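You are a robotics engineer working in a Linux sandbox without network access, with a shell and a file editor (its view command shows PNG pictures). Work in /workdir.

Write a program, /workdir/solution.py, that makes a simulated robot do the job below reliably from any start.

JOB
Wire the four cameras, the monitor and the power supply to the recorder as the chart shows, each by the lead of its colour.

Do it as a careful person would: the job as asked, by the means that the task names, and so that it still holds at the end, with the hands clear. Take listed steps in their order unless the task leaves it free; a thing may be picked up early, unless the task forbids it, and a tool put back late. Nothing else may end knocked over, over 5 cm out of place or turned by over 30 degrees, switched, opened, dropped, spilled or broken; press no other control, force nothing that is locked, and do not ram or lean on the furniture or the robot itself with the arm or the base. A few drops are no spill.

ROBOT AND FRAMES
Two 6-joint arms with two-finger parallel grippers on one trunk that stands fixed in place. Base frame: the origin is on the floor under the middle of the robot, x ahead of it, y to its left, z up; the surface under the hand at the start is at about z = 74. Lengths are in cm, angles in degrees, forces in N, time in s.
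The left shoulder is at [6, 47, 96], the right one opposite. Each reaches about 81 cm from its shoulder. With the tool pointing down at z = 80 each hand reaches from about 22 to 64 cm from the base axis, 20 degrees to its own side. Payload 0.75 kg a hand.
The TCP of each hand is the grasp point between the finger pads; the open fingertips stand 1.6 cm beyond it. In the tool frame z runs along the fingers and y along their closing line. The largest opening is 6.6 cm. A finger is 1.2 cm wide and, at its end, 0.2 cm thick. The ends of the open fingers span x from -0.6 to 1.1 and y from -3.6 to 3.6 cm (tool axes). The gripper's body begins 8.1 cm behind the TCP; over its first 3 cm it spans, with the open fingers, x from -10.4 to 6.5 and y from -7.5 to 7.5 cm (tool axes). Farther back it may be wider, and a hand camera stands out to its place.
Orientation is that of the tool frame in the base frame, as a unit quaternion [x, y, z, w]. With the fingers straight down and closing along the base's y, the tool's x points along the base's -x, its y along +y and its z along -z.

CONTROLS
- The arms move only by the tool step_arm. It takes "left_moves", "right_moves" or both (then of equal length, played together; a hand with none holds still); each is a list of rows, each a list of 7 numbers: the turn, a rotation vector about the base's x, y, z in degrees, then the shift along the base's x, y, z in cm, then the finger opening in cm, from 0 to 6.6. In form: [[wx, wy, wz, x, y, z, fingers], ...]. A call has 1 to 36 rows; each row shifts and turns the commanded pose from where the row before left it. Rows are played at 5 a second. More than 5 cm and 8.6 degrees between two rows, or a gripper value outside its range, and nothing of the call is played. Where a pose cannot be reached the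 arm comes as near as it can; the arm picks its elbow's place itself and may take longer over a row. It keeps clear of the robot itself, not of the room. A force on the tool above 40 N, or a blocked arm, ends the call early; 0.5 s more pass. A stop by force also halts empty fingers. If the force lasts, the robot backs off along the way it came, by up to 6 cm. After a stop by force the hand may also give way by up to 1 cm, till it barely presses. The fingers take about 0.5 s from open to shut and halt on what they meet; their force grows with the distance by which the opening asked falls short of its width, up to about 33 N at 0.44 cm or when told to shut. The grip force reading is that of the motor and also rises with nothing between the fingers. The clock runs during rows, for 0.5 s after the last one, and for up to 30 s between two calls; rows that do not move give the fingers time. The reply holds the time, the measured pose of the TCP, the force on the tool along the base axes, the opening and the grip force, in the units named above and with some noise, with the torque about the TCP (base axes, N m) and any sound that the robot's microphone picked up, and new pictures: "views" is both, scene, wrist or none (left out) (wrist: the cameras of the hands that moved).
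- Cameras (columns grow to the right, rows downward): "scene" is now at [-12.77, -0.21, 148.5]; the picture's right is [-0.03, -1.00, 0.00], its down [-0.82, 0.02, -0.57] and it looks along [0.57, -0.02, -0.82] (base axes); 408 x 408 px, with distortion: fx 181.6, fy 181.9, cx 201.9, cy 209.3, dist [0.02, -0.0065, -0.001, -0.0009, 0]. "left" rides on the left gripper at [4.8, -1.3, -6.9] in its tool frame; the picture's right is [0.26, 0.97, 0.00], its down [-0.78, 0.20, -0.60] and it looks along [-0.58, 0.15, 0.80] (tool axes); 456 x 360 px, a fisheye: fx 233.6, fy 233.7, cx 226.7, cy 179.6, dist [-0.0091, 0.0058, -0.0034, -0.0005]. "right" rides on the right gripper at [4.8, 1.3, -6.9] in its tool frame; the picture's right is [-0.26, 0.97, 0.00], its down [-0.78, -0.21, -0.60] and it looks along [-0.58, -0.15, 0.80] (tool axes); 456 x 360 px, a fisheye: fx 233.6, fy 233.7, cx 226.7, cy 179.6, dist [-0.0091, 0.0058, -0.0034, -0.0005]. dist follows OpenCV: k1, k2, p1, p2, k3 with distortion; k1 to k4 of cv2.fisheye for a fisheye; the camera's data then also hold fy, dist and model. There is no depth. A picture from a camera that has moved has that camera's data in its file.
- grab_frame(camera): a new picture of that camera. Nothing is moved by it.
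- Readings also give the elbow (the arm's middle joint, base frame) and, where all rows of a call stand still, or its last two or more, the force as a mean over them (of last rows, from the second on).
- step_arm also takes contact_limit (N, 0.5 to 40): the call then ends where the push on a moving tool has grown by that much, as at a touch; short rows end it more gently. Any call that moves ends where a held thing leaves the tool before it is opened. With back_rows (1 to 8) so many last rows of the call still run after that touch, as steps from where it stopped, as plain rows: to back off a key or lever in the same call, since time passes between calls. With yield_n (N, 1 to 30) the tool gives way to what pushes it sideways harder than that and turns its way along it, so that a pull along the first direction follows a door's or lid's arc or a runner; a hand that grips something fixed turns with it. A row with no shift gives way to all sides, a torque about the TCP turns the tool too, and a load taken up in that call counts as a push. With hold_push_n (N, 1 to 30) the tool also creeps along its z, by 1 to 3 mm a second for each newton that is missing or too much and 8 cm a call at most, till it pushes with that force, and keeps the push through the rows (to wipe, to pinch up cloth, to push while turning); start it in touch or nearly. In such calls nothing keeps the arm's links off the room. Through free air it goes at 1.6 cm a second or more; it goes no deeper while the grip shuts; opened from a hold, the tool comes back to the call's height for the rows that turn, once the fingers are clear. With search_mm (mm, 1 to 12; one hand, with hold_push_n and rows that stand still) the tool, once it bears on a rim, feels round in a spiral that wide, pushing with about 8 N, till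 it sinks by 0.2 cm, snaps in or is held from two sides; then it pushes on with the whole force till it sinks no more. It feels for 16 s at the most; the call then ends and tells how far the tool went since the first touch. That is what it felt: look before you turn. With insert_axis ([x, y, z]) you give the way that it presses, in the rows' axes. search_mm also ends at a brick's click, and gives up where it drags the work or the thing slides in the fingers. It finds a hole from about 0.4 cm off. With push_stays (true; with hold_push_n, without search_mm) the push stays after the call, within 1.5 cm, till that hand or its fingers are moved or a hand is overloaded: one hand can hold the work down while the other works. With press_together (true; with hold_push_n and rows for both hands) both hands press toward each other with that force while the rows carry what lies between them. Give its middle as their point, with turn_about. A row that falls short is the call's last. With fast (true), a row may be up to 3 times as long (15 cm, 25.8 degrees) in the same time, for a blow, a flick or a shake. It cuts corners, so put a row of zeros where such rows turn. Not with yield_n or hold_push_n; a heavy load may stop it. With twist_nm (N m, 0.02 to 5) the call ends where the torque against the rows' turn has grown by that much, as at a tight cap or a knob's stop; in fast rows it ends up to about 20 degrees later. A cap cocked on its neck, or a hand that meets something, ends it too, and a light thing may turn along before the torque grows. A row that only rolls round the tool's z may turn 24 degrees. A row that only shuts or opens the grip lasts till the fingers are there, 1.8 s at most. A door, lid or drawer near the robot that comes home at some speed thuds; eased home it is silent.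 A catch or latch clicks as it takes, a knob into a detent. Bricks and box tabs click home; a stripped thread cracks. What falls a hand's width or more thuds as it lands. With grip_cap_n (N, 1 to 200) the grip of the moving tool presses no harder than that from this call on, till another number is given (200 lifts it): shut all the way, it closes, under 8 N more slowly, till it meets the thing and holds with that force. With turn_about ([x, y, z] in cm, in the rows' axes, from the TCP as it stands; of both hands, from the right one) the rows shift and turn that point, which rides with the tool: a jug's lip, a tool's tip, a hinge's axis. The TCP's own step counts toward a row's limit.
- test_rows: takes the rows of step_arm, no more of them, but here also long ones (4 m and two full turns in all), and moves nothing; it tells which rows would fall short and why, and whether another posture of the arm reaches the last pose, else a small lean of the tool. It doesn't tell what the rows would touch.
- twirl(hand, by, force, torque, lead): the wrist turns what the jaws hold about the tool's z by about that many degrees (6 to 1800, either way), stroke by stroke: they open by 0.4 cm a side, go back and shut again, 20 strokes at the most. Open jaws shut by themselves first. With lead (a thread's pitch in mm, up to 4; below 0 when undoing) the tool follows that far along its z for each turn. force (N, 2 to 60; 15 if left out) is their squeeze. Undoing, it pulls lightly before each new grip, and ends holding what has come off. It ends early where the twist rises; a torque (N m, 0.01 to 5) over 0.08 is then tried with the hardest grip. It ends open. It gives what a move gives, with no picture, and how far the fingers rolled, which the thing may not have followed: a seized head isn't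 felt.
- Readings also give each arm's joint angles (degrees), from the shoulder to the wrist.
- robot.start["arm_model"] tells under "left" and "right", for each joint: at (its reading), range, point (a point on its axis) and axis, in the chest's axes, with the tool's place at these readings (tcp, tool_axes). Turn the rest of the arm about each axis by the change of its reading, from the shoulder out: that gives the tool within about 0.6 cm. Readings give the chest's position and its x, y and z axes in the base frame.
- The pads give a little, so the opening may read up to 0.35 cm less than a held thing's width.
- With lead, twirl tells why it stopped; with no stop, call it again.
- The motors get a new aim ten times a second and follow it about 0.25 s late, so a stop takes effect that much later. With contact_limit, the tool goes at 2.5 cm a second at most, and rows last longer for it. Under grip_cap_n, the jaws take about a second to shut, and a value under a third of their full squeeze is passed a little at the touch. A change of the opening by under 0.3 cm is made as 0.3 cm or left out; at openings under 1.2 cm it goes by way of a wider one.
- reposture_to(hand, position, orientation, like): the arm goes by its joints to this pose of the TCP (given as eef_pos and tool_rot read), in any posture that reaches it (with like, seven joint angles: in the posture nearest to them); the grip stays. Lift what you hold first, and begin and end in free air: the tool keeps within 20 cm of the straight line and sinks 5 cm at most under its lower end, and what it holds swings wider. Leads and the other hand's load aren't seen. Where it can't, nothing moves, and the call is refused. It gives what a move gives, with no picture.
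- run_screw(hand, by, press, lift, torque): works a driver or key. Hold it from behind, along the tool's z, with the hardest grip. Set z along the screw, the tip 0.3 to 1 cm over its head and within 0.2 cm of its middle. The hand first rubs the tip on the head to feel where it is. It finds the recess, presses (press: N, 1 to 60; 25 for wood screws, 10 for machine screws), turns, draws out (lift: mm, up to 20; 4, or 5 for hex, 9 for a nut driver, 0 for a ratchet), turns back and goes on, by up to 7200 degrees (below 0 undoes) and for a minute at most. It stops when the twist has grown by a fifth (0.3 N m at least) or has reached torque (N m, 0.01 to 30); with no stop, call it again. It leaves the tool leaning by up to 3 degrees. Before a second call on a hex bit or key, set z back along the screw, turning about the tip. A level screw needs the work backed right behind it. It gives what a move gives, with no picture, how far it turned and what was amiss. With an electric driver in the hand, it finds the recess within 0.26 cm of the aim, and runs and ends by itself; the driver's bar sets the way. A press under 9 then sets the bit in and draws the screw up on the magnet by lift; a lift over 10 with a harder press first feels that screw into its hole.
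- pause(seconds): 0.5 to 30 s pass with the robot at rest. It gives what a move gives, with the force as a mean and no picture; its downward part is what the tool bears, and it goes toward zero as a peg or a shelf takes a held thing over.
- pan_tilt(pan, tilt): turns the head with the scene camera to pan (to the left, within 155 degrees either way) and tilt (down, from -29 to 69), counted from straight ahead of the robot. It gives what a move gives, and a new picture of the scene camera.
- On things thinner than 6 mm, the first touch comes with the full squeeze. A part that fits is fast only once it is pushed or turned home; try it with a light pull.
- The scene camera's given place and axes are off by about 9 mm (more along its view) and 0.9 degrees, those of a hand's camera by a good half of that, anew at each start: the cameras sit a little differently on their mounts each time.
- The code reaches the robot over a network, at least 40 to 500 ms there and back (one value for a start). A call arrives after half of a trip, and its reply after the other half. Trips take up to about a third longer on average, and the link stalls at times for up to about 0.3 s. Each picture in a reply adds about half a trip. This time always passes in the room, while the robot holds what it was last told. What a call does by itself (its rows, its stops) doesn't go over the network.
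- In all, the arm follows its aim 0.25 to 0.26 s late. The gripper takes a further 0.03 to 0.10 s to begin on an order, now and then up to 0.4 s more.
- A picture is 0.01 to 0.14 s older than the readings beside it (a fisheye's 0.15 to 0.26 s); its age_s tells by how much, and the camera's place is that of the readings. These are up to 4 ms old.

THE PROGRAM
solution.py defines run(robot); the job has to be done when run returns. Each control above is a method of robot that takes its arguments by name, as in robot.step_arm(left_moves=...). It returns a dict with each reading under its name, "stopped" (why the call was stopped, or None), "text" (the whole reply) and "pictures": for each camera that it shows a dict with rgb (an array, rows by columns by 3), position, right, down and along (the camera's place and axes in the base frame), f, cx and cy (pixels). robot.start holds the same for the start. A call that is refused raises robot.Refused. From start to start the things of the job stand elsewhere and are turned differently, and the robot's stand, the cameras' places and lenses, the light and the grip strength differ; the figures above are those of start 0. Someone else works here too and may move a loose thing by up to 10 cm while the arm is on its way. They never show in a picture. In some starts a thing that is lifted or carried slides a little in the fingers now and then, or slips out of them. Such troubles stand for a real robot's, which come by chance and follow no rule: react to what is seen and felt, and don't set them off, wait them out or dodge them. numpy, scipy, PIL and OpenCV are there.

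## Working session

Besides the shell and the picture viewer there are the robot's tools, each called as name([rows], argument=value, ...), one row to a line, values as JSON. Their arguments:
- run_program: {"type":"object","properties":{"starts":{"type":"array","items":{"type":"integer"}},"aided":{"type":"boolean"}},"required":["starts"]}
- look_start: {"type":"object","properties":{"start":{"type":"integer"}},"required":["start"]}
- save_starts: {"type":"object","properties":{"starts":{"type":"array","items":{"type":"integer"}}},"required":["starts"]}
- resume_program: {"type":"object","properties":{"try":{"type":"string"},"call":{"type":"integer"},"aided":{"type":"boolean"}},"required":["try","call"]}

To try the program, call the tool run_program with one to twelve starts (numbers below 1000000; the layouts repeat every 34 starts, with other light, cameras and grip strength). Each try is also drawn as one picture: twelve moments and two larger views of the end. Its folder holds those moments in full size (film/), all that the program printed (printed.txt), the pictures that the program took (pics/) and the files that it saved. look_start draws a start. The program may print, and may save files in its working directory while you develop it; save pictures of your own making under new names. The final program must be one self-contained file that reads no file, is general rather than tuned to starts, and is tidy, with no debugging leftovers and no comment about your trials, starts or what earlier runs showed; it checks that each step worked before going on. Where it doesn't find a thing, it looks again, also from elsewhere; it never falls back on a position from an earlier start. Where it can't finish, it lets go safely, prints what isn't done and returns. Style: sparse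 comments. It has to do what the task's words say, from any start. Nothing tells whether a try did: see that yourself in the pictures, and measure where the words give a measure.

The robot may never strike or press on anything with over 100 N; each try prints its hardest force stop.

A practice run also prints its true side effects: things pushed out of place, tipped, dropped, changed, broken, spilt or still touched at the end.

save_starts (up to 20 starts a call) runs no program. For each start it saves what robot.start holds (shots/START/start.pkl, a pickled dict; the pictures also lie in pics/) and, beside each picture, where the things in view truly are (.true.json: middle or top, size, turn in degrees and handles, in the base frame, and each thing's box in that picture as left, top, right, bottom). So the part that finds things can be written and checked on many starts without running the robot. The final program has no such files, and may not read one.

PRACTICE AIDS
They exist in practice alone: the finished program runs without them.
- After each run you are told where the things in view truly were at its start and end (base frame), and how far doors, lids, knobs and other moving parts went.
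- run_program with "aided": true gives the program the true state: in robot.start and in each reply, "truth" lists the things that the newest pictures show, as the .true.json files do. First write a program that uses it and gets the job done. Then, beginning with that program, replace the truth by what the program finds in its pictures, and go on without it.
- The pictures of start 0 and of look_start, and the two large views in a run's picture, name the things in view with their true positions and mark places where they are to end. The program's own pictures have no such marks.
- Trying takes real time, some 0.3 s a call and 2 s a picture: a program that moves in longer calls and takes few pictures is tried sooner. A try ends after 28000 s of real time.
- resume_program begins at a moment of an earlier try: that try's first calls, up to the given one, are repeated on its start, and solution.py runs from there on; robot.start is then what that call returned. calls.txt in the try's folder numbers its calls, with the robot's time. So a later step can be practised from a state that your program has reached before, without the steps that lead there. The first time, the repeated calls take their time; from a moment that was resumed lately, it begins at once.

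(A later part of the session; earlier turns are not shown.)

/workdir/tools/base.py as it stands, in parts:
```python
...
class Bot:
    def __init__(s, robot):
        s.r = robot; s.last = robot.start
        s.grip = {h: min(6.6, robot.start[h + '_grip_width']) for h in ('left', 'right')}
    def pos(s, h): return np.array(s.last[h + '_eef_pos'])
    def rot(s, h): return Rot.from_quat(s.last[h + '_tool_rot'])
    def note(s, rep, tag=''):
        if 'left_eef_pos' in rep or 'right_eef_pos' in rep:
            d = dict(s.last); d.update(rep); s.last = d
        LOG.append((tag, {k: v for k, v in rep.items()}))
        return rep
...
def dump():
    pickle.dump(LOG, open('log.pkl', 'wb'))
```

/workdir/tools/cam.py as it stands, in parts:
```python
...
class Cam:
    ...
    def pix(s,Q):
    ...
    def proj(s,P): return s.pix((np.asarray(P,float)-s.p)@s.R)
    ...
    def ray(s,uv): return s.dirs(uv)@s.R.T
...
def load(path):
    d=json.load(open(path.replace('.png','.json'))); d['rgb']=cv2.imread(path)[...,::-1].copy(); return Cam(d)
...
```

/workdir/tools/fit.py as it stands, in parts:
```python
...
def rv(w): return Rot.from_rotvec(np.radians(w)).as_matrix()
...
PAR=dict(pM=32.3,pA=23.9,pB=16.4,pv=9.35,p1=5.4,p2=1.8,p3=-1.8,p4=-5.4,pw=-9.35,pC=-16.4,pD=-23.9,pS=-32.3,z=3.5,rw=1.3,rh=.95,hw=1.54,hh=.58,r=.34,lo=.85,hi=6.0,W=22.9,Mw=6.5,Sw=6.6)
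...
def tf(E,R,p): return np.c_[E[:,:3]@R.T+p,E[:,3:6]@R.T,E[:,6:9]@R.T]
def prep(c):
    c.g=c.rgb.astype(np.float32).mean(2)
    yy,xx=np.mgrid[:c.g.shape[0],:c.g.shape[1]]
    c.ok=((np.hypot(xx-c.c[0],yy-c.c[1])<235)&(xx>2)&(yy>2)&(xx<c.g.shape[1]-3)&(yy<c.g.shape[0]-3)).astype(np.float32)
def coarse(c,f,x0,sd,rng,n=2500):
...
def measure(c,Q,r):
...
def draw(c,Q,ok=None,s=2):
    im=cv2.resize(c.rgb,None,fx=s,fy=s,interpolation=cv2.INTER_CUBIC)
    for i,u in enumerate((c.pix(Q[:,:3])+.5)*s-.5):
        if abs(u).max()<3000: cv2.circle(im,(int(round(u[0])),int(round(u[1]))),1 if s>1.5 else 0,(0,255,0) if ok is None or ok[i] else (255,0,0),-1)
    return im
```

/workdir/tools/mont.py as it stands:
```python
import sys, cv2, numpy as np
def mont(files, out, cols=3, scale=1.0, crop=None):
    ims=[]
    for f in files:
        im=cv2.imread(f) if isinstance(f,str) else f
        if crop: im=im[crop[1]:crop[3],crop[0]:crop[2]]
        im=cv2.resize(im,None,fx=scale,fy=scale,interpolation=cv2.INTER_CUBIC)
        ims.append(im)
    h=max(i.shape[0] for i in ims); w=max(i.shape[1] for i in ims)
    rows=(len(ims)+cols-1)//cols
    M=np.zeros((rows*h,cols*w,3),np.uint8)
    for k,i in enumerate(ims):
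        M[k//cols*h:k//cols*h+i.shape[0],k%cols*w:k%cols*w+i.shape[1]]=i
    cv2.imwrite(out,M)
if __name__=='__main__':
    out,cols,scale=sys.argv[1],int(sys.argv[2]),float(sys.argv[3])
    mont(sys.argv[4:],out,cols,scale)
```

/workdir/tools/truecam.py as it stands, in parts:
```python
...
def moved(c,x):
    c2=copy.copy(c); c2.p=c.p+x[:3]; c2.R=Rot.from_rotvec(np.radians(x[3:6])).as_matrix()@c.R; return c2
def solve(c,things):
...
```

View /workdir/v/a.png

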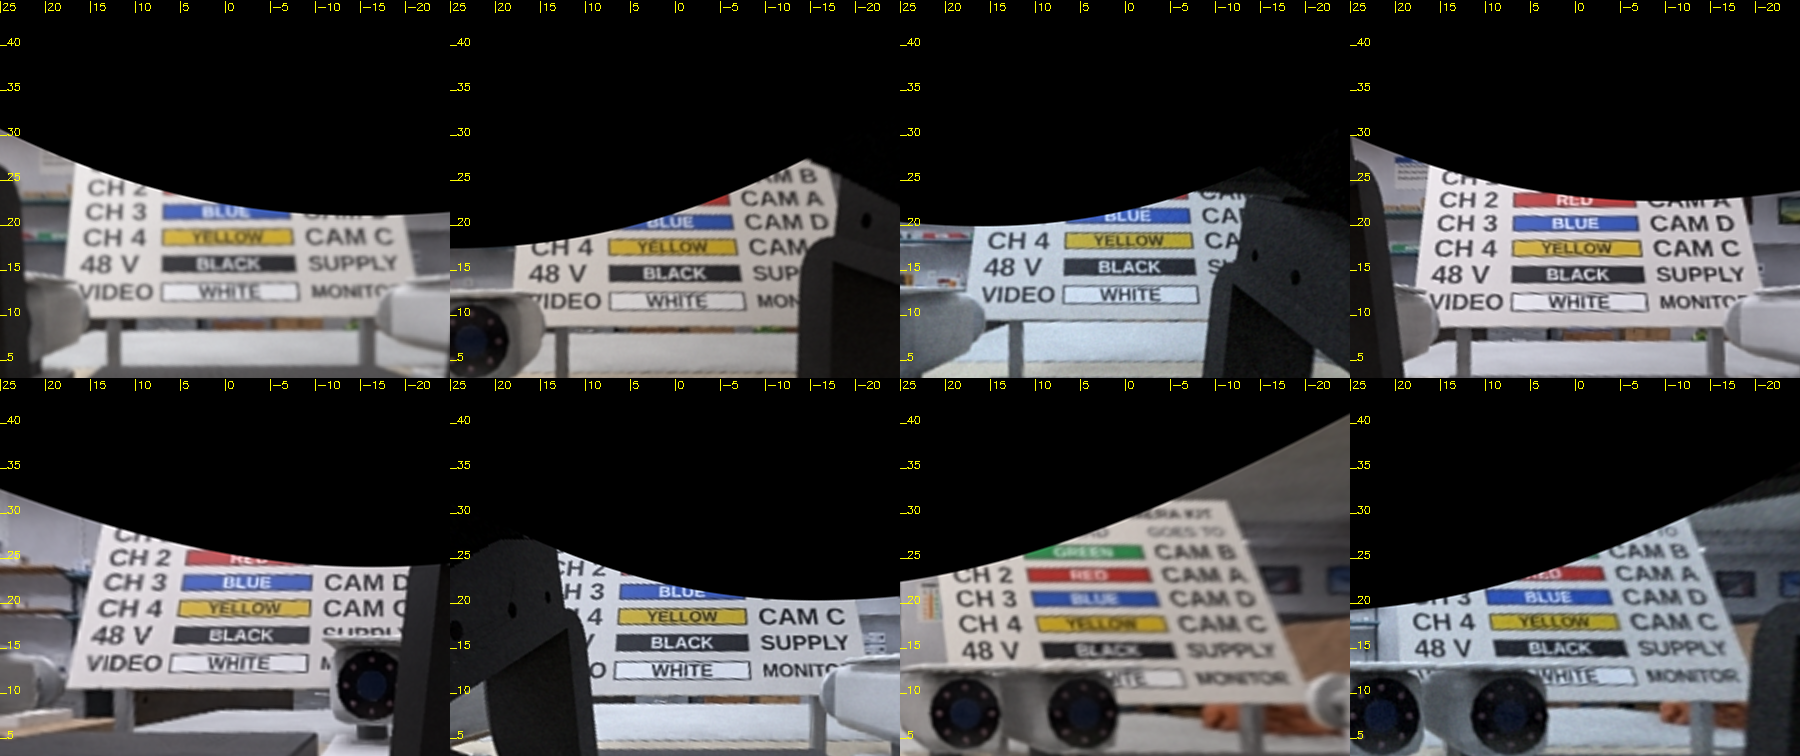

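```bash
cd /workdir; cat >> tools/fit.py <<'E'
PAR.update(cx=30.,cz=14.8,ct=27.,cp=3.7,cw=15.3,ch=2.5,cy=-.4,tw=38.5,tf=-28.,rd=16.,top=6.2,ctop=6.2,cb=-6.,cW=20.)
_rm=row_model
def row_model(q=PAR,ref=PAR):
    E=[_rm(q,ref)]
    n=len(E[0]); E[0][n-28:,2]=q['ctop']
    t=np.radians(q['ct']); R=np.array([[np.cos(t),0,np.sin(t)],[0,1,0],[-np.sin(t),0,np.cos(t)]])
    def S(a,b,n,k): 
        a,b=np.array(a,float),np.array(b,float); s=np.linspace(.06,.94,k) if k>1 else np.array([.5])
        return np.c_[a+s[:,None]*(b-a),np.tile((b-a)/np.linalg.norm(b-a),(k,1)),np.tile(n,(k,1))]
    C=[]
    for i in range(5):
        z=i*q['cp']; y0,y1=q['cy']-q['cw']/2,q['cy']+q['cw']/2; h=q['ch']/2
        C+=[S((0,y0,z+h),(0,y1,z+h),(0,0,1),6),S((0,y0,z-h),(0,y1,z-h),(0,0,-1),6),S((0,y1,z-h*.4),(0,y1,z+h*.4),(0,1,0),2),S((0,y0,z-h*.4),(0,y0,z+h*.4),(0,-1,0),2)]
    E.append(tf(np.vstack(C),R,[q['cx'],0,q['cz']]))
    E+=[S((-28,q['tw'],0),(0,q['tw'],0),(0,-1,0),16),S((-28,-q['tw'],0),(0,-q['tw'],0),(0,1,0),16),S((q['tf'],-38,0),(q['tf'],38,0),(1,0,0),36)]
    E+=[S((q['rd'],-11,q['top']),(q['rd'],11,q['top']),(1,0,0),12)]
    return np.vstack(E)
E
cat > /tmp/d.py <<'E'
import sys; sys.path.insert(0,'tools')
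from fit import *
from mont import mont
import fit
np.set_printoptions(precision=2,suppress=True,linewidth=170)
ROW={0:(50.2,-7),4:(50.2,-7),7:(45.5,-1),31:(50.5,7)}
ROW2={0:(50.2,-7.8),4:(50.2,-7),7:(44.4,-2),31:(50.2,12.3)}
out=pickle.load(open('/tmp/poses.pkl','rb'))
V=[]
for st in (0,4,7,31):
  L=pickle.load(open(f'runs/006_start{st}/log.pkl','rb'))
  for h in ('left','right'):
    for k in (2,3,4,5,6,7,8,9,12,13):
        x,H,n=out[st,h,k]
        if n<70 or (st==31 and x[1]>-4): continue
        r=L[k][1]; c=Cam(r['pictures'][h]); prep(c); V.append([c,np.array(r[h+'_eef_pos']),np.r_[ROW[st],74],x.copy(),x.copy(),(st,h,k)])
def F(v,E,x):
    c,tcp,o=v[:3]; R=rv(x[3:]); Rc=R@c.R; pc=tcp+x[:3]+R@(c.p-tcp); return tf(E,Rc.T,Rc.T@(o-pc))
q=dict(PAR); keys=[k for k in q if k not in('Sw','cb','cW','top')]
def model(q):
    s0=fit.seg
    return row_model(q)
import types
_seg=fit.seg; cache={}
def seg(a,b,n,step=0.25,trim=0.12):
    a,b=np.array(a,float),np.array(b,float); L=np.linalg.norm(b-a); i=cache['i']; cache['i']+=1
    k=cache.setdefault(i,max(1,int(round((L-2*trim)/step))+1))
    s=(trim+(L-2*trim)*np.linspace(0,1,k))/L if k>1 else np.array([.5])
    return np.c_[a+s[:,None]*(b-a),np.tile((b-a)/L,(k,1)),np.tile(n,(k,1))]
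fit.seg=seg
def model(q): cache['i']=0; return row_model(q)
for it,r in enumerate((6,6,5,5,4,4,3,3,2,2,2,1.5,1.5,1.5,1.5)):
    E=model(q); dE=[]
    for k in keys: q2=dict(q); q2[k]+=1e-3; dE.append(model(q2))
    K=len(keys); A=np.diag([1/(5 if k[0]=='c' else .3)**2 for k in keys]); b=np.array([(q[k]-PAR[k]) for k in keys])*np.diag(A); back=[]; tot=[]
    for k,val in (('p1',5.4),('p4',-5.4)): A[keys.index(k),keys.index(k)]+=1e6; b[keys.index(k)]+=1e6*(q[k]-val)
    for v in V:
        c=v[0]; x=v[3]; Q=F(v,E,x); m,n,ok=measure(c,Q,r); ok&=Q[:,2]>0
        if it<2: ok[-64-80:-80]=ok[-64-80:-80]
        res=lambda E,x:((c.pix(F(v,E,x)[:,:3])-m)*n).sum(1)
        e=res(E,x); Jx=np.stack([(res(E,x+d)-e)/1e-3 for d in np.eye(6)*1e-3],1); Jq=np.stack([(res(E2,x)-e)/1e-3 for E2 in dE],1)
        w=ok/(1+(e/(.25*r))**2)/.25
        Hx=Jx.T@(Jx*w[:,None])+np.diag([1,1,1,.2,.2,.2]); B=Jx.T@(Jq*w[:,None]); g=Jx.T@(w*e); Hi=np.linalg.inv(Hx)
        A+=Jq.T@(Jq*w[:,None])-B.T@Hi@B; b+=Jq.T@(w*e)-B.T@Hi@g; back.append((Hi,B,g)); tot+=list(e[ok&(abs(e)<1)]); v[4]=(Hx,ok&(abs(e)<1))
    dq=-np.linalg.solve(A,b)
    for k,d in zip(keys,dq): q[k]+=d
    for v,(Hi,B,g) in zip(V,back): v[3]=v[3]-Hi@(g+B@dq)
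    print(it,len(tot),np.std(tot).round(3),{k:round(float(q[k]),2) for k in keys if k[0]=='c'})
print({k:round(float(q[k]),3) for k in keys})
for v in V: print(v[5],v[3],v[4][1].sum(),np.sqrt(np.diag(np.linalg.inv(v[4][0]))))
pickle.dump((q,{v[5]:(v[3],v[4][0]) for v in V}),open('/tmp/poses2.pkl','wb'))
E=model(q)
mont([draw(v[0],F(v,E,v[3]),v[4][1],1.3)[...,::-1] for v in V[3::9]][:6],'v/a.png',3)
E
time python3 /tmp/d.py
```

```text
0 11023 0.354 {'cx': 30.66, 'cz': 15.18, 'ct': 25.2, 'cp': 3.64, 'cw': 15.68, 'ch': 2.47, 'cy': -0.59, 'ctop': 6.24}
1 11963 0.312 {'cx': 31.54, 'cz': 15.43, 'ct': 22.2, 'cp': 3.57, 'cw': 16.03, 'ch': 2.43, 'cy': -0.72, 'ctop': 6.25}
2 12586 0.322 {'cx': 32.03, 'cz': 15.56, 'ct': 20.48, 'cp': 3.55, 'cw': 16.21, 'ch': 2.39, 'cy': -0.77, 'ctop': 6.26}
3 12847 0.309 {'cx': 32.27, 'cz': 15.64, 'ct': 19.63, 'cp': 3.56, 'cw': 16.29, 'ch': 2.39, 'cy': -0.8, 'ctop': 6.26}
4 13090 0.302 {'cx': 32.35, 'cz': 15.7, 'ct': 19.41, 'cp': 3.57, 'cw': 16.32, 'ch': 2.4, 'cy': -0.8, 'ctop': 6.27}
5 13128 0.295 {'cx': 32.38, 'cz': 15.73, 'ct': 19.22, 'cp': 3.58, 'cw': 16.33, 'ch': 2.4, 'cy': -0.81, 'ctop': 6.27}
6 13272 0.293 {'cx': 32.38, 'cz': 15.75, 'ct': 19.27, 'cp': 3.59, 'cw': 16.34, 'ch': 2.4, 'cy': -0.8, 'ctop': 6.27}
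7 13280 0.289 {'cx': 32.38, 'cz': 15.76, 'ct': 19.28, 'cp': 3.59, 'cw': 16.34, 'ch': 2.41, 'cy': -0.8, 'ctop': 6.27}
8 13386 0.287 {'cx': 32.36, 'cz': 15.78, 'ct': 19.51, 'cp': 3.59, 'cw': 16.33, 'ch': 2.41, 'cy': -0.8, 'ctop': 6.27}
9 13358 0.282 {'cx': 32.35, 'cz': 15.79, 'ct': 19.6, 'cp': 3.59, 'cw': 16.33, 'ch': 2.42, 'cy': -0.8, 'ctop': 6.27}
10 13352 0.28 {'cx': 32.34, 'cz': 15.79, 'ct': 19.66, 'cp': 3.6, 'cw': 16.33, 'ch': 2.42, 'cy': -0.8, 'ctop': 6.27}
11 13388 0.28 {'cx': 32.32, 'cz': 15.81, 'ct': 19.8, 'cp': 3.6, 'cw': 16.32, 'ch': 2.42, 'cy': -0.8, 'ctop': 6.27}
12 13406 0.28 {'cx': 32.31, 'cz': 15.82, 'ct': 19.85, 'cp': 3.6, 'cw': 16.32, 'ch': 2.42, 'cy': -0.8, 'ctop': 6.27}
13 13390 0.278 {'cx': 32.3, 'cz': 15.82, 'ct': 19.88, 'cp': 3.6, 'cw': 16.32, 'ch': 2.42, 'cy': -0.8, 'ctop': 6.27}
14 13393 0.278 {'cx': 32.3, 'cz': 15.82, 'ct': 19.91, 'cp': 3.6, 'cw': 16.32, 'ch': 2.42, 'cy': -0.79, 'ctop': 6.27}
{'pM': 32.468, 'pA': 23.985, 'pB': 16.494, 'pv': 9.402, 'p1': 5.4, 'p2': 1.801, 'p3': -1.798, 'p4': -5.4, 'pw': -9.407, 'pC': -16.504, 'pD': -24.024, 'pS': -32.528, 'z': 3.606, 'rw': 1.331, 'rh': 0.938, 'hw': 1.536, 'hh': 0.594, 'r': 0.31, 'lo': 0.985, 'hi': 6.045, 'W': 23.051, 'Mw': 6.411, 'cx': 32.298, 'cz': 15.825, 'ct': 19.907, 'cp': 3.6, 'cw': 16.319, 'ch': 2.422, 'cy': -0.794, 'tw': 38.789, 'tf': -27.881, 'rd': 16.706, 'ctop': 6.269}
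(0, 'left', 3) [ 0.8   1.33 -0.02  0.72  2.26  1.04] 125 [0.04 0.02 0.02 0.07 0.07 0.08]
(0, 'left', 4) [ 0.69  1.44 -0.85  2.36 -1.49  3.06] 112 [0.03 0.03 0.02 0.06 0.08 0.11]
(0, 'left', 5) [ 0.86  0.73 -0.02 -1.08  2.04  0.16] 117 [0.03 0.02 0.02 0.09 0.09 0.08]
(0, 'left', 6) [ 0.89  0.68 -0.07 -0.99  3.78 -1.45] 203 [0.02 0.02 0.02 0.05 0.05 0.07]
(0, 'left', 8) [ 1.57  0.43  0.28 -1.    0.72  0.38] 272 [0.03 0.02 0.02 0.03 0.04 0.05]
(0, 'left', 9) [ 0.67  0.04 -0.07 -3.03  2.17 -0.74] 157 [0.04 0.04 0.04 0.06 0.14 0.08]
(0, 'left', 12) [ 0.59 -0.   -0.03 -2.12  2.98 -0.89] 198 [0.03 0.04 0.03 0.06 0.06 0.06]
(0, 'left', 13) [ 1.82 -0.67  0.57 -2.91 -0.68  0.26] 397 [0.02 0.02 0.02 0.04 0.04 0.04]
(0, 'right', 2) [-1.09  0.87 -0.59  2.29  1.2   2.12] 243 [0.04 0.04 0.02 0.05 0.05 0.09]
(0, 'right', 3) [-1.47  0.76 -0.81  2.    2.38  1.83] 206 [0.03 0.03 0.02 0.04 0.04 0.08]
(0, 'right', 4) [-1.63  0.53 -2.    1.19 -0.83  1.97] 202 [0.03 0.02 0.02 0.03 0.05 0.08]
(0, 'right', 5) [-0.56  0.78 -0.35  2.75 -0.56  1.49] 226 [0.02 0.03 0.02 0.06 0.05 0.08]
(0, 'right', 6) [-0.61  0.76 -0.58  1.85 -3.76  0.67] 113 [0.04 0.03 0.03 0.07 0.09 0.11]
(0, 'right', 7) [-0.74  0.88 -0.73  2.84  0.56  1.6 ] 142 [0.02 0.05 0.02 0.07 0.08 0.13]
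(0, 'right', 8) [-0.37  0.77  0.03  2.62 -1.69  0.95] 272 [0.02 0.03 0.02 0.04 0.04 0.06]
(0, 'right', 9) [-0.11  0.52 -0.5   2.11 -2.22  0.46] 102 [0.05 0.07 0.05 0.13 0.14 0.15]
(0, 'right', 12) [-0.19  0.72 -0.34  2.51 -1.53  0.67] 220 [0.02 0.05 0.03 0.09 0.06 0.08]
(0, 'right', 13) [ 0.55 -0.42 -0.37 -0.   -4.11 -1.08] 396 [0.02 0.02 0.02 0.03 0.05 0.04]
(4, 'left', 2) [ 0.01 -0.62  0.38  1.11  0.82 -2.2 ] 116 [0.13 0.07 0.06 0.16 0.11 0.24]
(4, 'left', 3) [-0.37 -0.29  0.16  0.85 -0.4  -3.09] 130 [0.04 0.03 0.03 0.07 0.09 0.11]
(4, 'left', 4) [-0.91 -0.63 -1.34  2.01 -7.01 -0.98] 123 [0.05 0.04 0.02 0.05 0.08 0.17]
(4, 'left', 5) [ 0.11 -0.62  0.49  0.75  0.46 -2.2 ] 118 [0.03 0.03 0.02 0.1  0.07 0.09]
(4, 'left', 6) [-0.19 -0.64  0.12  0.91 -1.63 -2.02] 167 [0.03 0.03 0.03 0.08 0.07 0.1 ]
(4, 'left', 7) [ 0.01 -0.8   0.49  0.86  1.28 -1.87] 93 [0.03 0.08 0.04 0.13 0.16 0.23]
(4, 'left', 8) [ 0.19 -0.48  0.54  0.73 -0.27 -2.1 ] 269 [0.03 0.02 0.02 0.03 0.04 0.05]
(4, 'left', 9) [ 0.36 -0.6   0.46  0.14  0.1  -2.24] 107 [0.06 0.06 0.05 0.15 0.17 0.12]
(4, 'left', 12) [ 0.3  -0.73  0.53  0.55  0.28 -2.02] 162 [0.03 0.04 0.03 0.08 0.06 0.07]
(4, 'left', 13) [ 0.42 -0.36  0.49  0.36 -0.91 -1.82] 407 [0.02 0.02 0.02 0.04 0.04 0.04]
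(4, 'right', 2) [ 0.32  1.15 -0.57 -0.59 -2.46  2.48] 210 [0.05 0.04 0.04 0.06 0.16 0.1 ]
(4, 'right', 3) [-0.05  1.44 -1.35 -0.3  -5.3   2.36] 195 [0.03 0.03 0.02 0.04 0.06 0.09]
(4, 'right', 4) [ 0.02  1.63 -1.15  0.61 -5.38  3.26] 248 [0.01 0.02 0.01 0.02 0.05 0.05]
(4, 'right', 5) [ 0.34  0.66 -0.64 -0.92 -3.08  0.89] 272 [0.01 0.01 0.01 0.03 0.04 0.04]
(4, 'right', 6) [-0.07  0.93 -1.33 -2.26 -5.86  0.78] 101 [0.04 0.04 0.03 0.09 0.09 0.12]
(4, 'right', 7) [ 0.85  0.78 -0.42 -0.64 -2.77  2.11] 156 [0.02 0.04 0.02 0.07 0.07 0.11]
(4, 'right', 8) [-0.3   0.87 -1.81 -1.08 -5.48  1.91] 230 [0.03 0.03 0.02 0.05 0.06 0.09]
(4, 'right', 12) [ 0.79  0.36 -0.64 -1.89 -2.92  0.84] 203 [0.02 0.05 0.03 0.09 0.06 0.07]
(4, 'right', 13) [-0.13 -0.01 -1.06 -2.6  -0.49  1.79] 377 [0.02 0.02 0.01 0.03 0.05 0.04]
(7, 'left', 2) [1.39 1.84 0.49 0.87 0.94 4.57] 119 [0.05 0.04 0.03 0.14 0.12 0.15]
(7, 'left', 3) [1.52 1.87 0.56 0.94 0.17 4.37] 130 [0.02 0.02 0.01 0.07 0.09 0.1 ]
(7, 'left', 4) [ 1.38  1.81  0.29 -0.03 -4.01  4.37] 145 [0.01 0.02 0.01 0.04 0.06 0.07]
(7, 'left', 5) [1.03 1.73 0.28 1.53 2.58 3.86] 94 [0.03 0.02 0.02 0.11 0.16 0.11]
(7, 'left', 6) [1.12 1.79 0.2  1.7  2.5  3.58] 240 [0.01 0.01 0.01 0.05 0.04 0.04]
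(7, 'left', 7) [0.98 1.73 0.51 1.42 1.38 4.02] 107 [0.03 0.04 0.02 0.13 0.1  0.18]
(7, 'left', 8) [1.06 1.6  0.12 1.54 3.34 3.37] 239 [0.02 0.01 0.01 0.04 0.04 0.04]
(7, 'left', 9) [0.23 2.01 0.36 1.04 1.45 1.06] 116 [0.07 0.08 0.06 0.15 0.24 0.18]
(7, 'left', 12) [1.08 1.43 0.34 2.31 2.72 3.48] 154 [0.04 0.06 0.04 0.11 0.08 0.11]
(7, 'left', 13) [0.9  0.8  0.39 0.17 3.97 2.13] 377 [0.02 0.01 0.02 0.04 0.04 0.04]
(7, 'right', 2) [ 0.7   0.24 -0.36  0.88 -1.8  -2.12] 94 [0.05 0.04 0.03 0.12 0.11 0.14]
(7, 'right', 3) [ 0.96  0.38  0.04  0.39 -0.32 -2.44] 100 [0.02 0.02 0.01 0.07 0.08 0.09]
(7, 'right', 4) [ 1.02  0.42  0.04  1.04 -0.59 -2.08] 174 [0.01 0.01 0.01 0.04 0.03 0.05]
(7, 'right', 5) [ 0.8   0.39 -0.14 -0.13  0.53 -2.44] 234 [0.01 0.01 0.01 0.04 0.04 0.04]
(7, 'right', 7) [ 0.98  0.34 -0.   -0.47 -0.3  -2.49] 87 [0.02 0.03 0.02 0.1  0.12 0.13]
(7, 'right', 8) [ 0.18  0.07 -0.85  0.82 -3.04 -1.18] 96 [0.02 0.04 0.02 0.09 0.09 0.15]
(7, 'right', 9) [ 4.05 -3.33  2.25 11.59 -0.35 -1.79] 94 [0.07 0.08 0.05 0.16 0.18 0.16]
(7, 'right', 12) [ 0.83  0.55 -0.05 -0.78  0.68 -2.64] 149 [0.03 0.05 0.03 0.1  0.06 0.09]
(7, 'right', 13) [ 0.25  0.46 -0.03  0.55  2.56 -1.8 ] 416 [0.02 0.01 0.02 0.04 0.05 0.03]
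(31, 'left', 2) [ 0.28 -5.4  -0.13 -0.01  1.1   4.42] 255 [0.03 0.03 0.02 0.05 0.07 0.08]
(31, 'left', 3) [ 0.5  -5.24 -0.01  0.15  0.96  4.26] 245 [0.02 0.02 0.01 0.03 0.04 0.06]
(31, 'left', 4) [ 0.7  -5.16 -0.09 -0.21  0.71  4.17] 340 [0.01 0.01 0.01 0.02 0.03 0.04]
(31, 'left', 7) [ 0.19 -5.78 -0.    0.55  1.68  3.9 ] 191 [0.03 0.03 0.02 0.05 0.08 0.09]
(31, 'left', 8) [ 0.12 -5.27 -0.11  0.14  3.01  3.58] 253 [0.02 0.03 0.02 0.04 0.05 0.07]
(31, 'left', 9) [-0.02 -5.97  0.47  0.47  3.04  3.2 ] 156 [0.04 0.04 0.04 0.07 0.11 0.09]
(31, 'left', 12) [ 0.03 -5.85  0.28  0.6   3.    3.35] 233 [0.02 0.05 0.03 0.07 0.06 0.08]
(31, 'left', 13) [ 0.31 -5.53  0.24 -1.06  3.53  2.67] 255 [0.04 0.02 0.02 0.04 0.08 0.06]
(31, 'right', 4) [-0.56 -5.38 -0.35  0.31  3.78  2.51] 118 [0.04 0.03 0.04 0.05 0.19 0.13]
(31, 'right', 5) [-0.54 -5.53 -0.61  0.74 -0.98  1.74] 181 [0.02 0.03 0.02 0.05 0.04 0.08]
(31, 'right', 8) [-0.36 -5.75 -0.64  0.56 -0.96  1.96] 177 [0.04 0.02 0.02 0.06 0.05 0.06]
(31, 'right', 13) [ 0.06 -6.77 -0.68 -0.13 -0.72  1.44] 437 [0.03 0.01 0.02 0.03 0.04 0.03]
real	0m6.841s
user	0m6.806s
sys	0m0.163s
```

```bash
cd /workdir
cat > /tmp/e.py <<'E'
import sys; sys.path.insert(0,'tools')
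from fit import *
from mont import mont
from scipy.optimize import least_squares
np.set_printoptions(precision=2,suppress=True,linewidth=170)
def toolcam(r,h):
    c=Cam(r['pictures'][h]); R=Rot.from_quat(r[h+'_tool_rot']).as_matrix(); c.p=R.T@(c.p-r[h+'_eef_pos']); c.R=R.T@c.R; c.gw=r[h+'_grip_width']; prep(c); return c
L=pickle.load(open('runs/006_start0/log.pkl','rb'))
ims=[]
for k in (12,9,10):
    c=toolcam(L[k][1],'right'); im=cv2.resize((255*(c.rgb/255.)**0.5).astype(np.uint8),None,fx=2,fy=2,interpolation=cv2.INTER_CUBIC)[200:]
    for x in range(0,456,25): cv2.putText(im,'|'+str(x),(2*x-1,10),0,0.35,(255,0,0))
    for y in range(100,360,25): cv2.putText(im,'_'+str(y),(0,2*y-200),0,0.35,(255,0,0))
    ims.append(im[...,::-1]); print(c.gw)
c=toolcam(pickle.load(open('runs/005_start0/log.pkl','rb'))[-3][1]|{'right_eef_pos':[0,0,0],'right_tool_rot':[0,0,0,1],'right_grip_width':1.3},'right')
ims.append(cv2.resize((255*(c.rgb/255.)**0.5).astype(np.uint8),None,fx=2,fy=2,interpolation=cv2.INTER_CUBIC)[200:,:,::-1])
mont(ims,'v/a.png',2)
E
python3 /tmp/e.py 2>&1 | tail -3; python3 - <<'E'
import pickle
L=pickle.load(open('/workdir/runs/005_start0/log.pkl','rb'))
print([(i,list(r.get('pictures',{}))) for i,(t,r) in enumerate(L)]); print(L[-2][1].keys(), L[-2][1]['text'][:300])
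E
```

```text
    c=Cam(r['pictures'][h]); R=Rot.from_quat(r[h+'_tool_rot']).as_matrix(); c.p=R.T@(c.p-r[h+'_eef_pos']); c.R=R.T@c.R; c.gw=r[h+'_grip_width']; prep(c); return c
          ~~~~~~~~~~~~~^^^
KeyError: 'right'
[(0, []), (1, []), (2, []), (3, ['right']), (4, []), (5, ['right']), (6, []), (7, []), (8, ['right']), (9, []), (10, ['right']), (11, []), (12, ['right']), (13, []), (14, []), (15, []), (16, ['right']), (17, []), (18, ['right']), (19, []), (20, ['right']), (21, ['scene'])]
dict_keys(['stopped', 'text', 'taken', 'truth', 'pictures']) taken
```

```bash
cd /workdir; sed -i 's/\[-3\]\[1\]|/[-2][1]|/' /tmp/e.py; python3 /tmp/e.py
```

```text
6.59
4.0
2.02
```

View /workdir/v/a.png

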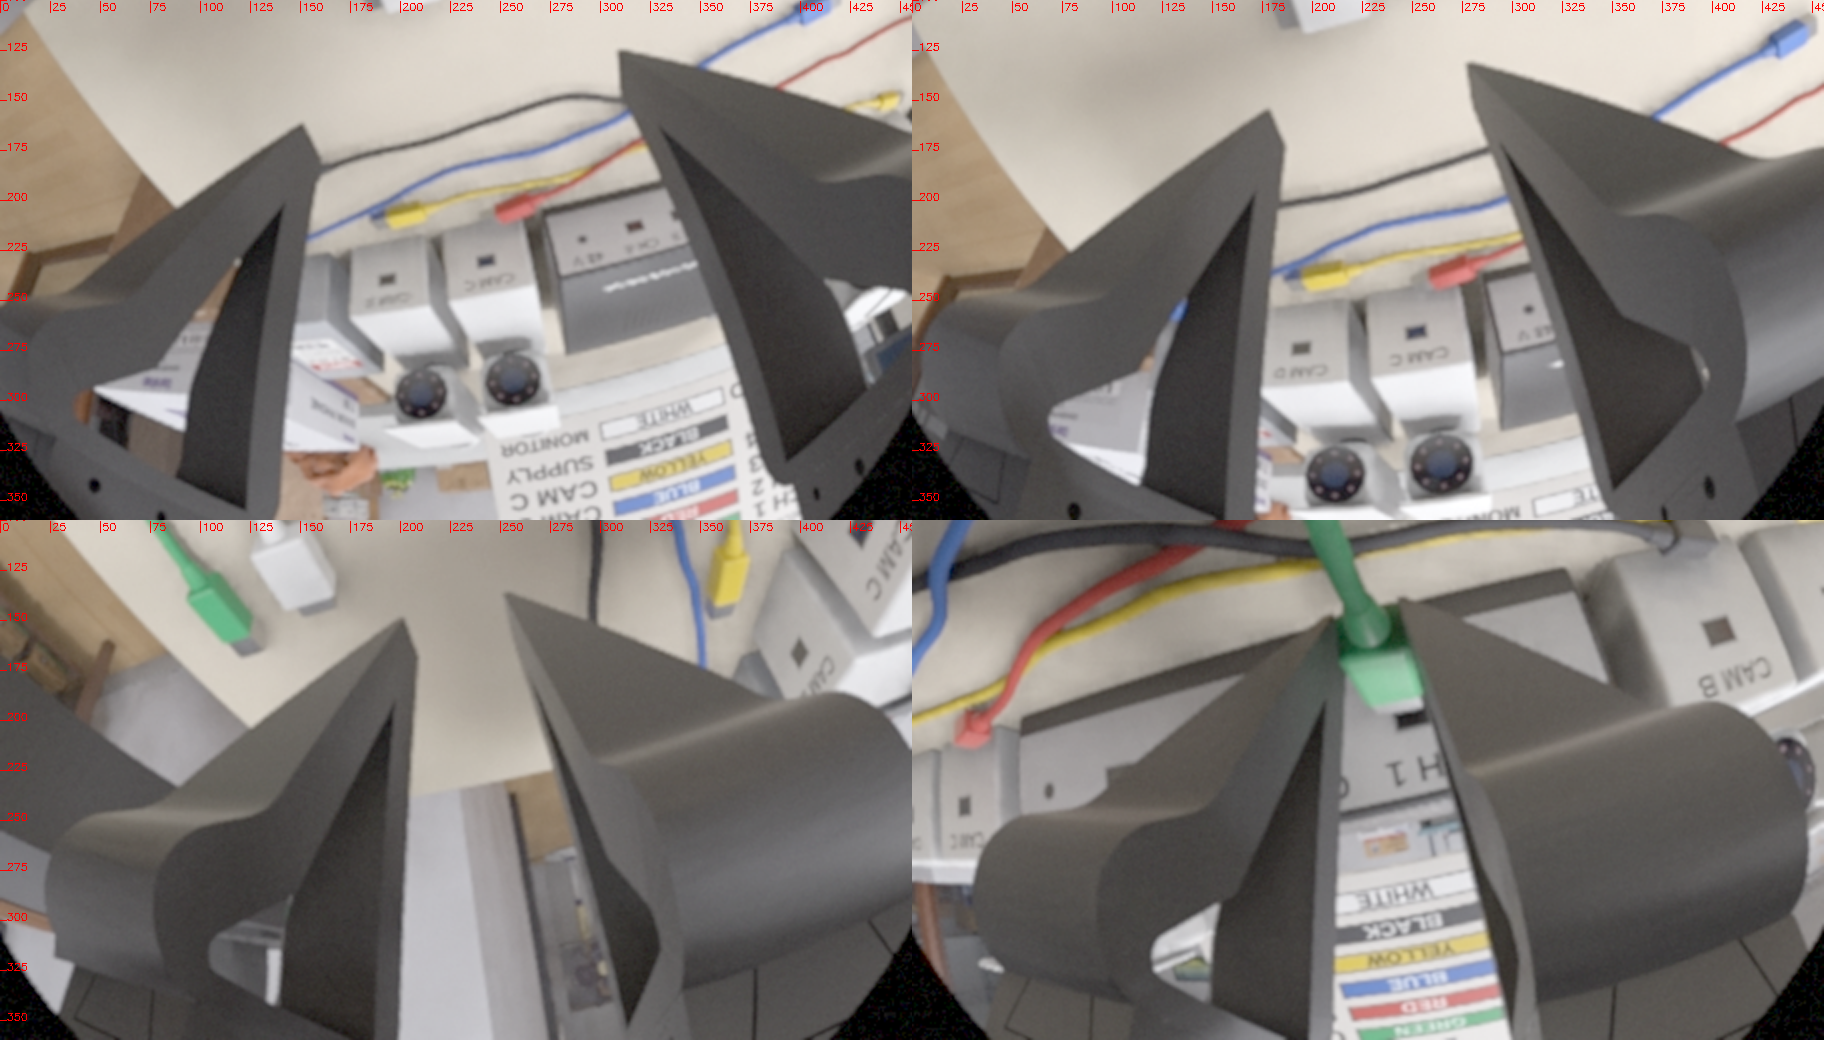

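```bash
cd /workdir; cat > /tmp/f.py <<'E'
exec(open('/tmp/e.py').read().split('ims=[]')[0])
from truecam import moved
cs=[toolcam(L[k][1],'right') for k in (12,9,10)]
O={'A':([(151,162),(178,155),(201,149)],[(310,126),(278,132),(253,137)]),'B':([(160,184),(186,174),(208,168)],[(311,146),(282,155),None]),
'C':([(142,202),(171,196),(196,190)],[(331,164),(296,172),None]),'D':([(122,354),None,None],[(393,330),(351,345),(314,353)]),'K':([None,(99,251),(131,246)],[(410,190),(351,207),(297,220)])}
N=list(O)
# points on lines
LN={'E1':([[(140,340),(153,220)],[(173,350),(181,220)],[(200,350),(205,230)]],[[(378,320),(343,225)],[(344,350),(308,230)],[]]),
'E3':([[(50,237),(100,199)],[(80,224),(130,188)],[(100,224),(150,187)]],[[(450,166),(380,144)],[(400,172),(340,151)],[(370,184),(310,160)]])}
def res(x):
    r=[]
    for i,c in enumerate(cs):
        c2=moved(c,x[:6])
        for j,s in enumerate((-1,1)):
            T=lambda p:np.array([p[0],s*(p[1]+c.gw/2),p[2]])
            for n,k in enumerate(N):
                if O[k][j][i]: r+=list(c2.proj(T(x[6+3*n:9+3*n]))-O[k][j][i])
            for k,a,b in (('E1',x[9:12],[x[21],x[22],-4]),('E3',x[6:9]+[0,.15,0],[x[23],x[24],-2])):
                nn=np.cross(T(a)-c2.p,T(b)-c2.p); nn/=np.linalg.norm(nn)
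                r+=[c2.ray(u)@nn*233 for u in LN[k][j][i]]
    return np.r_[r,x[:3]/.3,x[3:6]/.3,(x[6:9]-[.6,0,1.6])/.1,(x[9:12]-[-.6,0,1.6])/.1]
s=least_squares(res,np.r_[np.zeros(6),.6,0,1.6,-.6,0,1.6,0,0,0,-1,0,-5,2,0,-2,-1,0,2,1],loss='soft_l1')
print(s.x[:6],s.fun.std()); print(dict(zip(N,s.x[6:21].reshape(-1,3))),s.x[21:])
E
python3 /tmp/f.py
```

```text
[-0.13 -0.13  0.48  0.3   0.   -0.18] 1.1200025651246697
{'A': array([0.51, 0.05, 1.59]), 'B': array([-0.47,  0.03,  1.58]), 'C': array([-0.14,  0.25, -0.19]), 'D': array([-1.94,  0.72, -5.57]), 'K': array([ 1.64,  0.57, -3.91])} [-2.29  0.49  1.2   1.76]
```

```bash
cd /workdir; cat > /tmp/g.py <<'E'
exec(open('/tmp/e.py').read().split("L=pickle")[0])
import json
rng=np.random.default_rng(0)
def S(a,b,n,k,lo=.06,hi=.94):
    a,b=np.array(a,float),np.array(b,float); s=np.linspace(lo,hi,k)
    return np.c_[a+s[:,None]*(b-a),np.tile((b-a)/np.linalg.norm(b-a),(k,1)),np.tile(n,(k,1))]
Q0=dict(ax=.5,ay=.03,az=1.6,bx=-.48,fx=-2.3,fy=.5,t=.15,ox=1.2,oy=1.76,mid=0.,tw=0.)
def fingers(q,g):
    A=(q['ax'],q['ay'],q['az']); B=(q['bx'],q['ay'],q['az'])
    E=np.vstack([S(B,(q['fx'],q['fy'],-4),(-1,-1,0),24,.03,.8),S(A,B,(0,0,1),5,.2,.8),S((q['ax'],q['ay']+q['t'],q['az']),(q['ox'],q['oy'],-2),(0,1,0),20,.05,.95)])
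    E[:,1]+=g/2
    return np.vstack([E,E*np.tile([1,-1,1],3)])+np.r_[0,q['mid'],np.zeros(7)]
G={}
for i in range(38):
    d=pickle.load(open(f'shots/{i}/start.pkl','rb'))
    for h in ('left','right'): G[i,h]=[toolcam(d,h)]
for st in (0,4,7,31):
  L=pickle.load(open(f'runs/006_start{st}/log.pkl','rb'))
  for h in ('left','right'): G[st,h]+=[toolcam(L[k][1],h) for k in (4,8,9,10,12,13)]
def F(c,q,x):
    R=rv(x[3:])@c.R; return tf(fingers(q,c.gw),R.T,-R.T@(c.p+x[:3]))
sd=np.array([.3,.3,.3,.4,.4,.4]); q=dict(Q0); X={}
for key,cs in G.items():
    c=cs[-2] if len(cs)>1 else cs[0]
    X[key],sc=coarse(c,lambda x:F(c,q,x),np.zeros(6),sd*1.3,rng,3000)
keys=[k for k in q if k not in('tw','mid')]
for it,r in enumerate((4,4,3,3,2,2,1.5,1.5,1.5)):
    A=np.diag([1/.3**2]*len(keys)); b=np.array([(q[k]-Q0[k]) for k in keys])*np.diag(A); back={}; tot=[]
    for key,cs in G.items():
        x=X[key]; Hx=np.diag(1/sd**2); g=x/sd**2; B=0; cnt=0
        for c in cs:
            m,n,ok=measure(c,F(c,q,x),r)
            if c.gw<3: ok[slice(0,29) if key[1]=='right' else slice(49,78)]=False
            res=lambda q,x:((c.pix(F(c,q,x)[:,:3])-m)*n).sum(1)
            e=res(q,x); Jx=np.stack([(res(q,x+d)-e)/1e-3 for d in np.eye(6)*1e-3],1); Jq=np.stack([(res({**q,k:q[k]+1e-3},x)-e)/1e-3 for k in keys],1)
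            w=ok/(1+(e/(.25*r))**2)/1
            Hx=Hx+Jx.T@(Jx*w[:,None]); B=B+Jx.T@(Jq*w[:,None]); g=g+Jx.T@(w*e); A+=Jq.T@(Jq*w[:,None]); b+=Jq.T@(w*e); tot+=list(e[ok&(abs(e)<1)]); c.good=ok&(abs(e)<1); cnt+=c.good.sum()
        Hi=np.linalg.inv(Hx); A-=B.T@Hi@B; b-=B.T@Hi@g; back[key]=(Hi,B,g,cnt)
    dq=-np.linalg.solve(A,b)
    for k,d in zip(keys,dq): q[k]+=d
    for key,(Hi,B,g,cnt) in back.items(): X[key]=X[key]-Hi@(g+B@dq)
    print(it,len(tot),np.std(tot).round(3),{k:round(float(q[k]),3) for k in keys})
for h in('left','right'):
    Y=np.array([X[i,h] for i in range(38)]); print(h,Y.mean(0),Y.std(0),abs(Y).max(0),sorted(back[i,h][3] for i in range(38))[:10])
for st in (0,4,7,31):
  for h in('left','right'): print(st,h,X[st,h],np.sqrt(np.diag(back[st,h][0])))
pickle.dump((q,X),open('/tmp/mounts.pkl','wb'))
mont([draw(c,F(c,q,X[k]),c.good,1.6)[...,::-1] for k,c in [((7,'right'),G[7,'right'][4]),((7,'left'),G[7,'left'][3]),((12,'left'),G[12,'left'][0]),((4,'right'),G[4,'right'][5])]],'v/a.png',2)
E
python3 /tmp/g.py
```

```text
0 9118 0.438 {'ax': 0.86, 'ay': 0.002, 'az': 1.595, 'bx': -0.119, 'fx': -2.081, 'fy': 0.534, 't': 0.203, 'ox': 1.595, 'oy': 1.719}
1 10093 0.338 {'ax': 0.87, 'ay': -0.005, 'az': 1.573, 'bx': -0.111, 'fx': -2.088, 'fy': 0.535, 't': 0.205, 'ox': 1.603, 'oy': 1.698}
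2 10202 0.334 {'ax': 0.874, 'ay': -0.009, 'az': 1.561, 'bx': -0.105, 'fx': -2.081, 'fy': 0.531, 't': 0.206, 'ox': 1.606, 'oy': 1.687}
3 10202 0.329 {'ax': 0.876, 'ay': -0.011, 'az': 1.556, 'bx': -0.102, 'fx': -2.079, 'fy': 0.529, 't': 0.206, 'ox': 1.608, 'oy': 1.683}
4 10236 0.329 {'ax': 0.879, 'ay': -0.014, 'az': 1.547, 'bx': -0.097, 'fx': -2.071, 'fy': 0.526, 't': 0.21, 'ox': 1.609, 'oy': 1.676}
5 10222 0.327 {'ax': 0.881, 'ay': -0.015, 'az': 1.542, 'bx': -0.094, 'fx': -2.068, 'fy': 0.524, 't': 0.211, 'ox': 1.61, 'oy': 1.674}
6 10229 0.326 {'ax': 0.882, 'ay': -0.017, 'az': 1.537, 'bx': -0.092, 'fx': -2.064, 'fy': 0.522, 't': 0.216, 'ox': 1.61, 'oy': 1.672}
7 10216 0.327 {'ax': 0.882, 'ay': -0.018, 'az': 1.534, 'bx': -0.09, 'fx': -2.062, 'fy': 0.52, 't': 0.218, 'ox': 1.61, 'oy': 1.671}
8 10200 0.326 {'ax': 0.882, 'ay': -0.019, 'az': 1.531, 'bx': -0.088, 'fx': -2.061, 'fy': 0.52, 't': 0.221, 'ox': 1.61, 'oy': 1.671}
left [-0.1   0.07 -0.01 -0.05 -0.01  0.03] [0.47 0.34 0.45 0.21 0.16 0.34] [0.99 0.81 0.99 0.42 0.43 0.82] [np.int64(51), np.int64(67), np.int64(75), np.int64(77), np.int64(78), np.int64(80), np.int64(80), np.int64(80), np.int64(81), np.int64(82)]
right [ 0.06  0.03  0.01 -0.02  0.    0.04] [0.42 0.27 0.46 0.24 0.19 0.28] [1.12 0.75 1.13 0.68 0.39 0.73] [np.int64(70), np.int64(85), np.int64(91), np.int64(92), np.int64(92), np.int64(92), np.int64(93), np.int64(93), np.int64(93), np.int64(93)]
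0 left [-0.68  0.64  0.08 -0.37 -0.15 -0.11] [0.01 0.02 0.02 0.13 0.14 0.09]
0 right [ 0.13 -0.09  0.49  0.45  0.24  0.04] [0.02 0.03 0.02 0.13 0.15 0.11]
4 left [-0.09 -0.01 -0.57 -0.42  0.1   0.  ] [0.02 0.03 0.02 0.17 0.18 0.11]
4 right [0.09 0.22 0.65 0.13 0.28 0.73] [0.02 0.02 0.02 0.12 0.15 0.1 ]
7 left [-0.27  0.09 -0.61 -0.27  0.43 -0.82] [0.02 0.03 0.02 0.15 0.16 0.1 ]
7 right [ 0.07  0.33 -0.04 -0.1  -0.39  0.14] [0.02 0.03 0.02 0.13 0.15 0.1 ]
31 left [ 0.69 -0.12 -0.46 -0.15  0.14  0.02] [0.02 0.03 0.02 0.15 0.18 0.13]
31 right [ 1.04  0.22  0.14 -0.68  0.09  0.18] [0.02 0.03 0.02 0.13 0.15 0.12]
```

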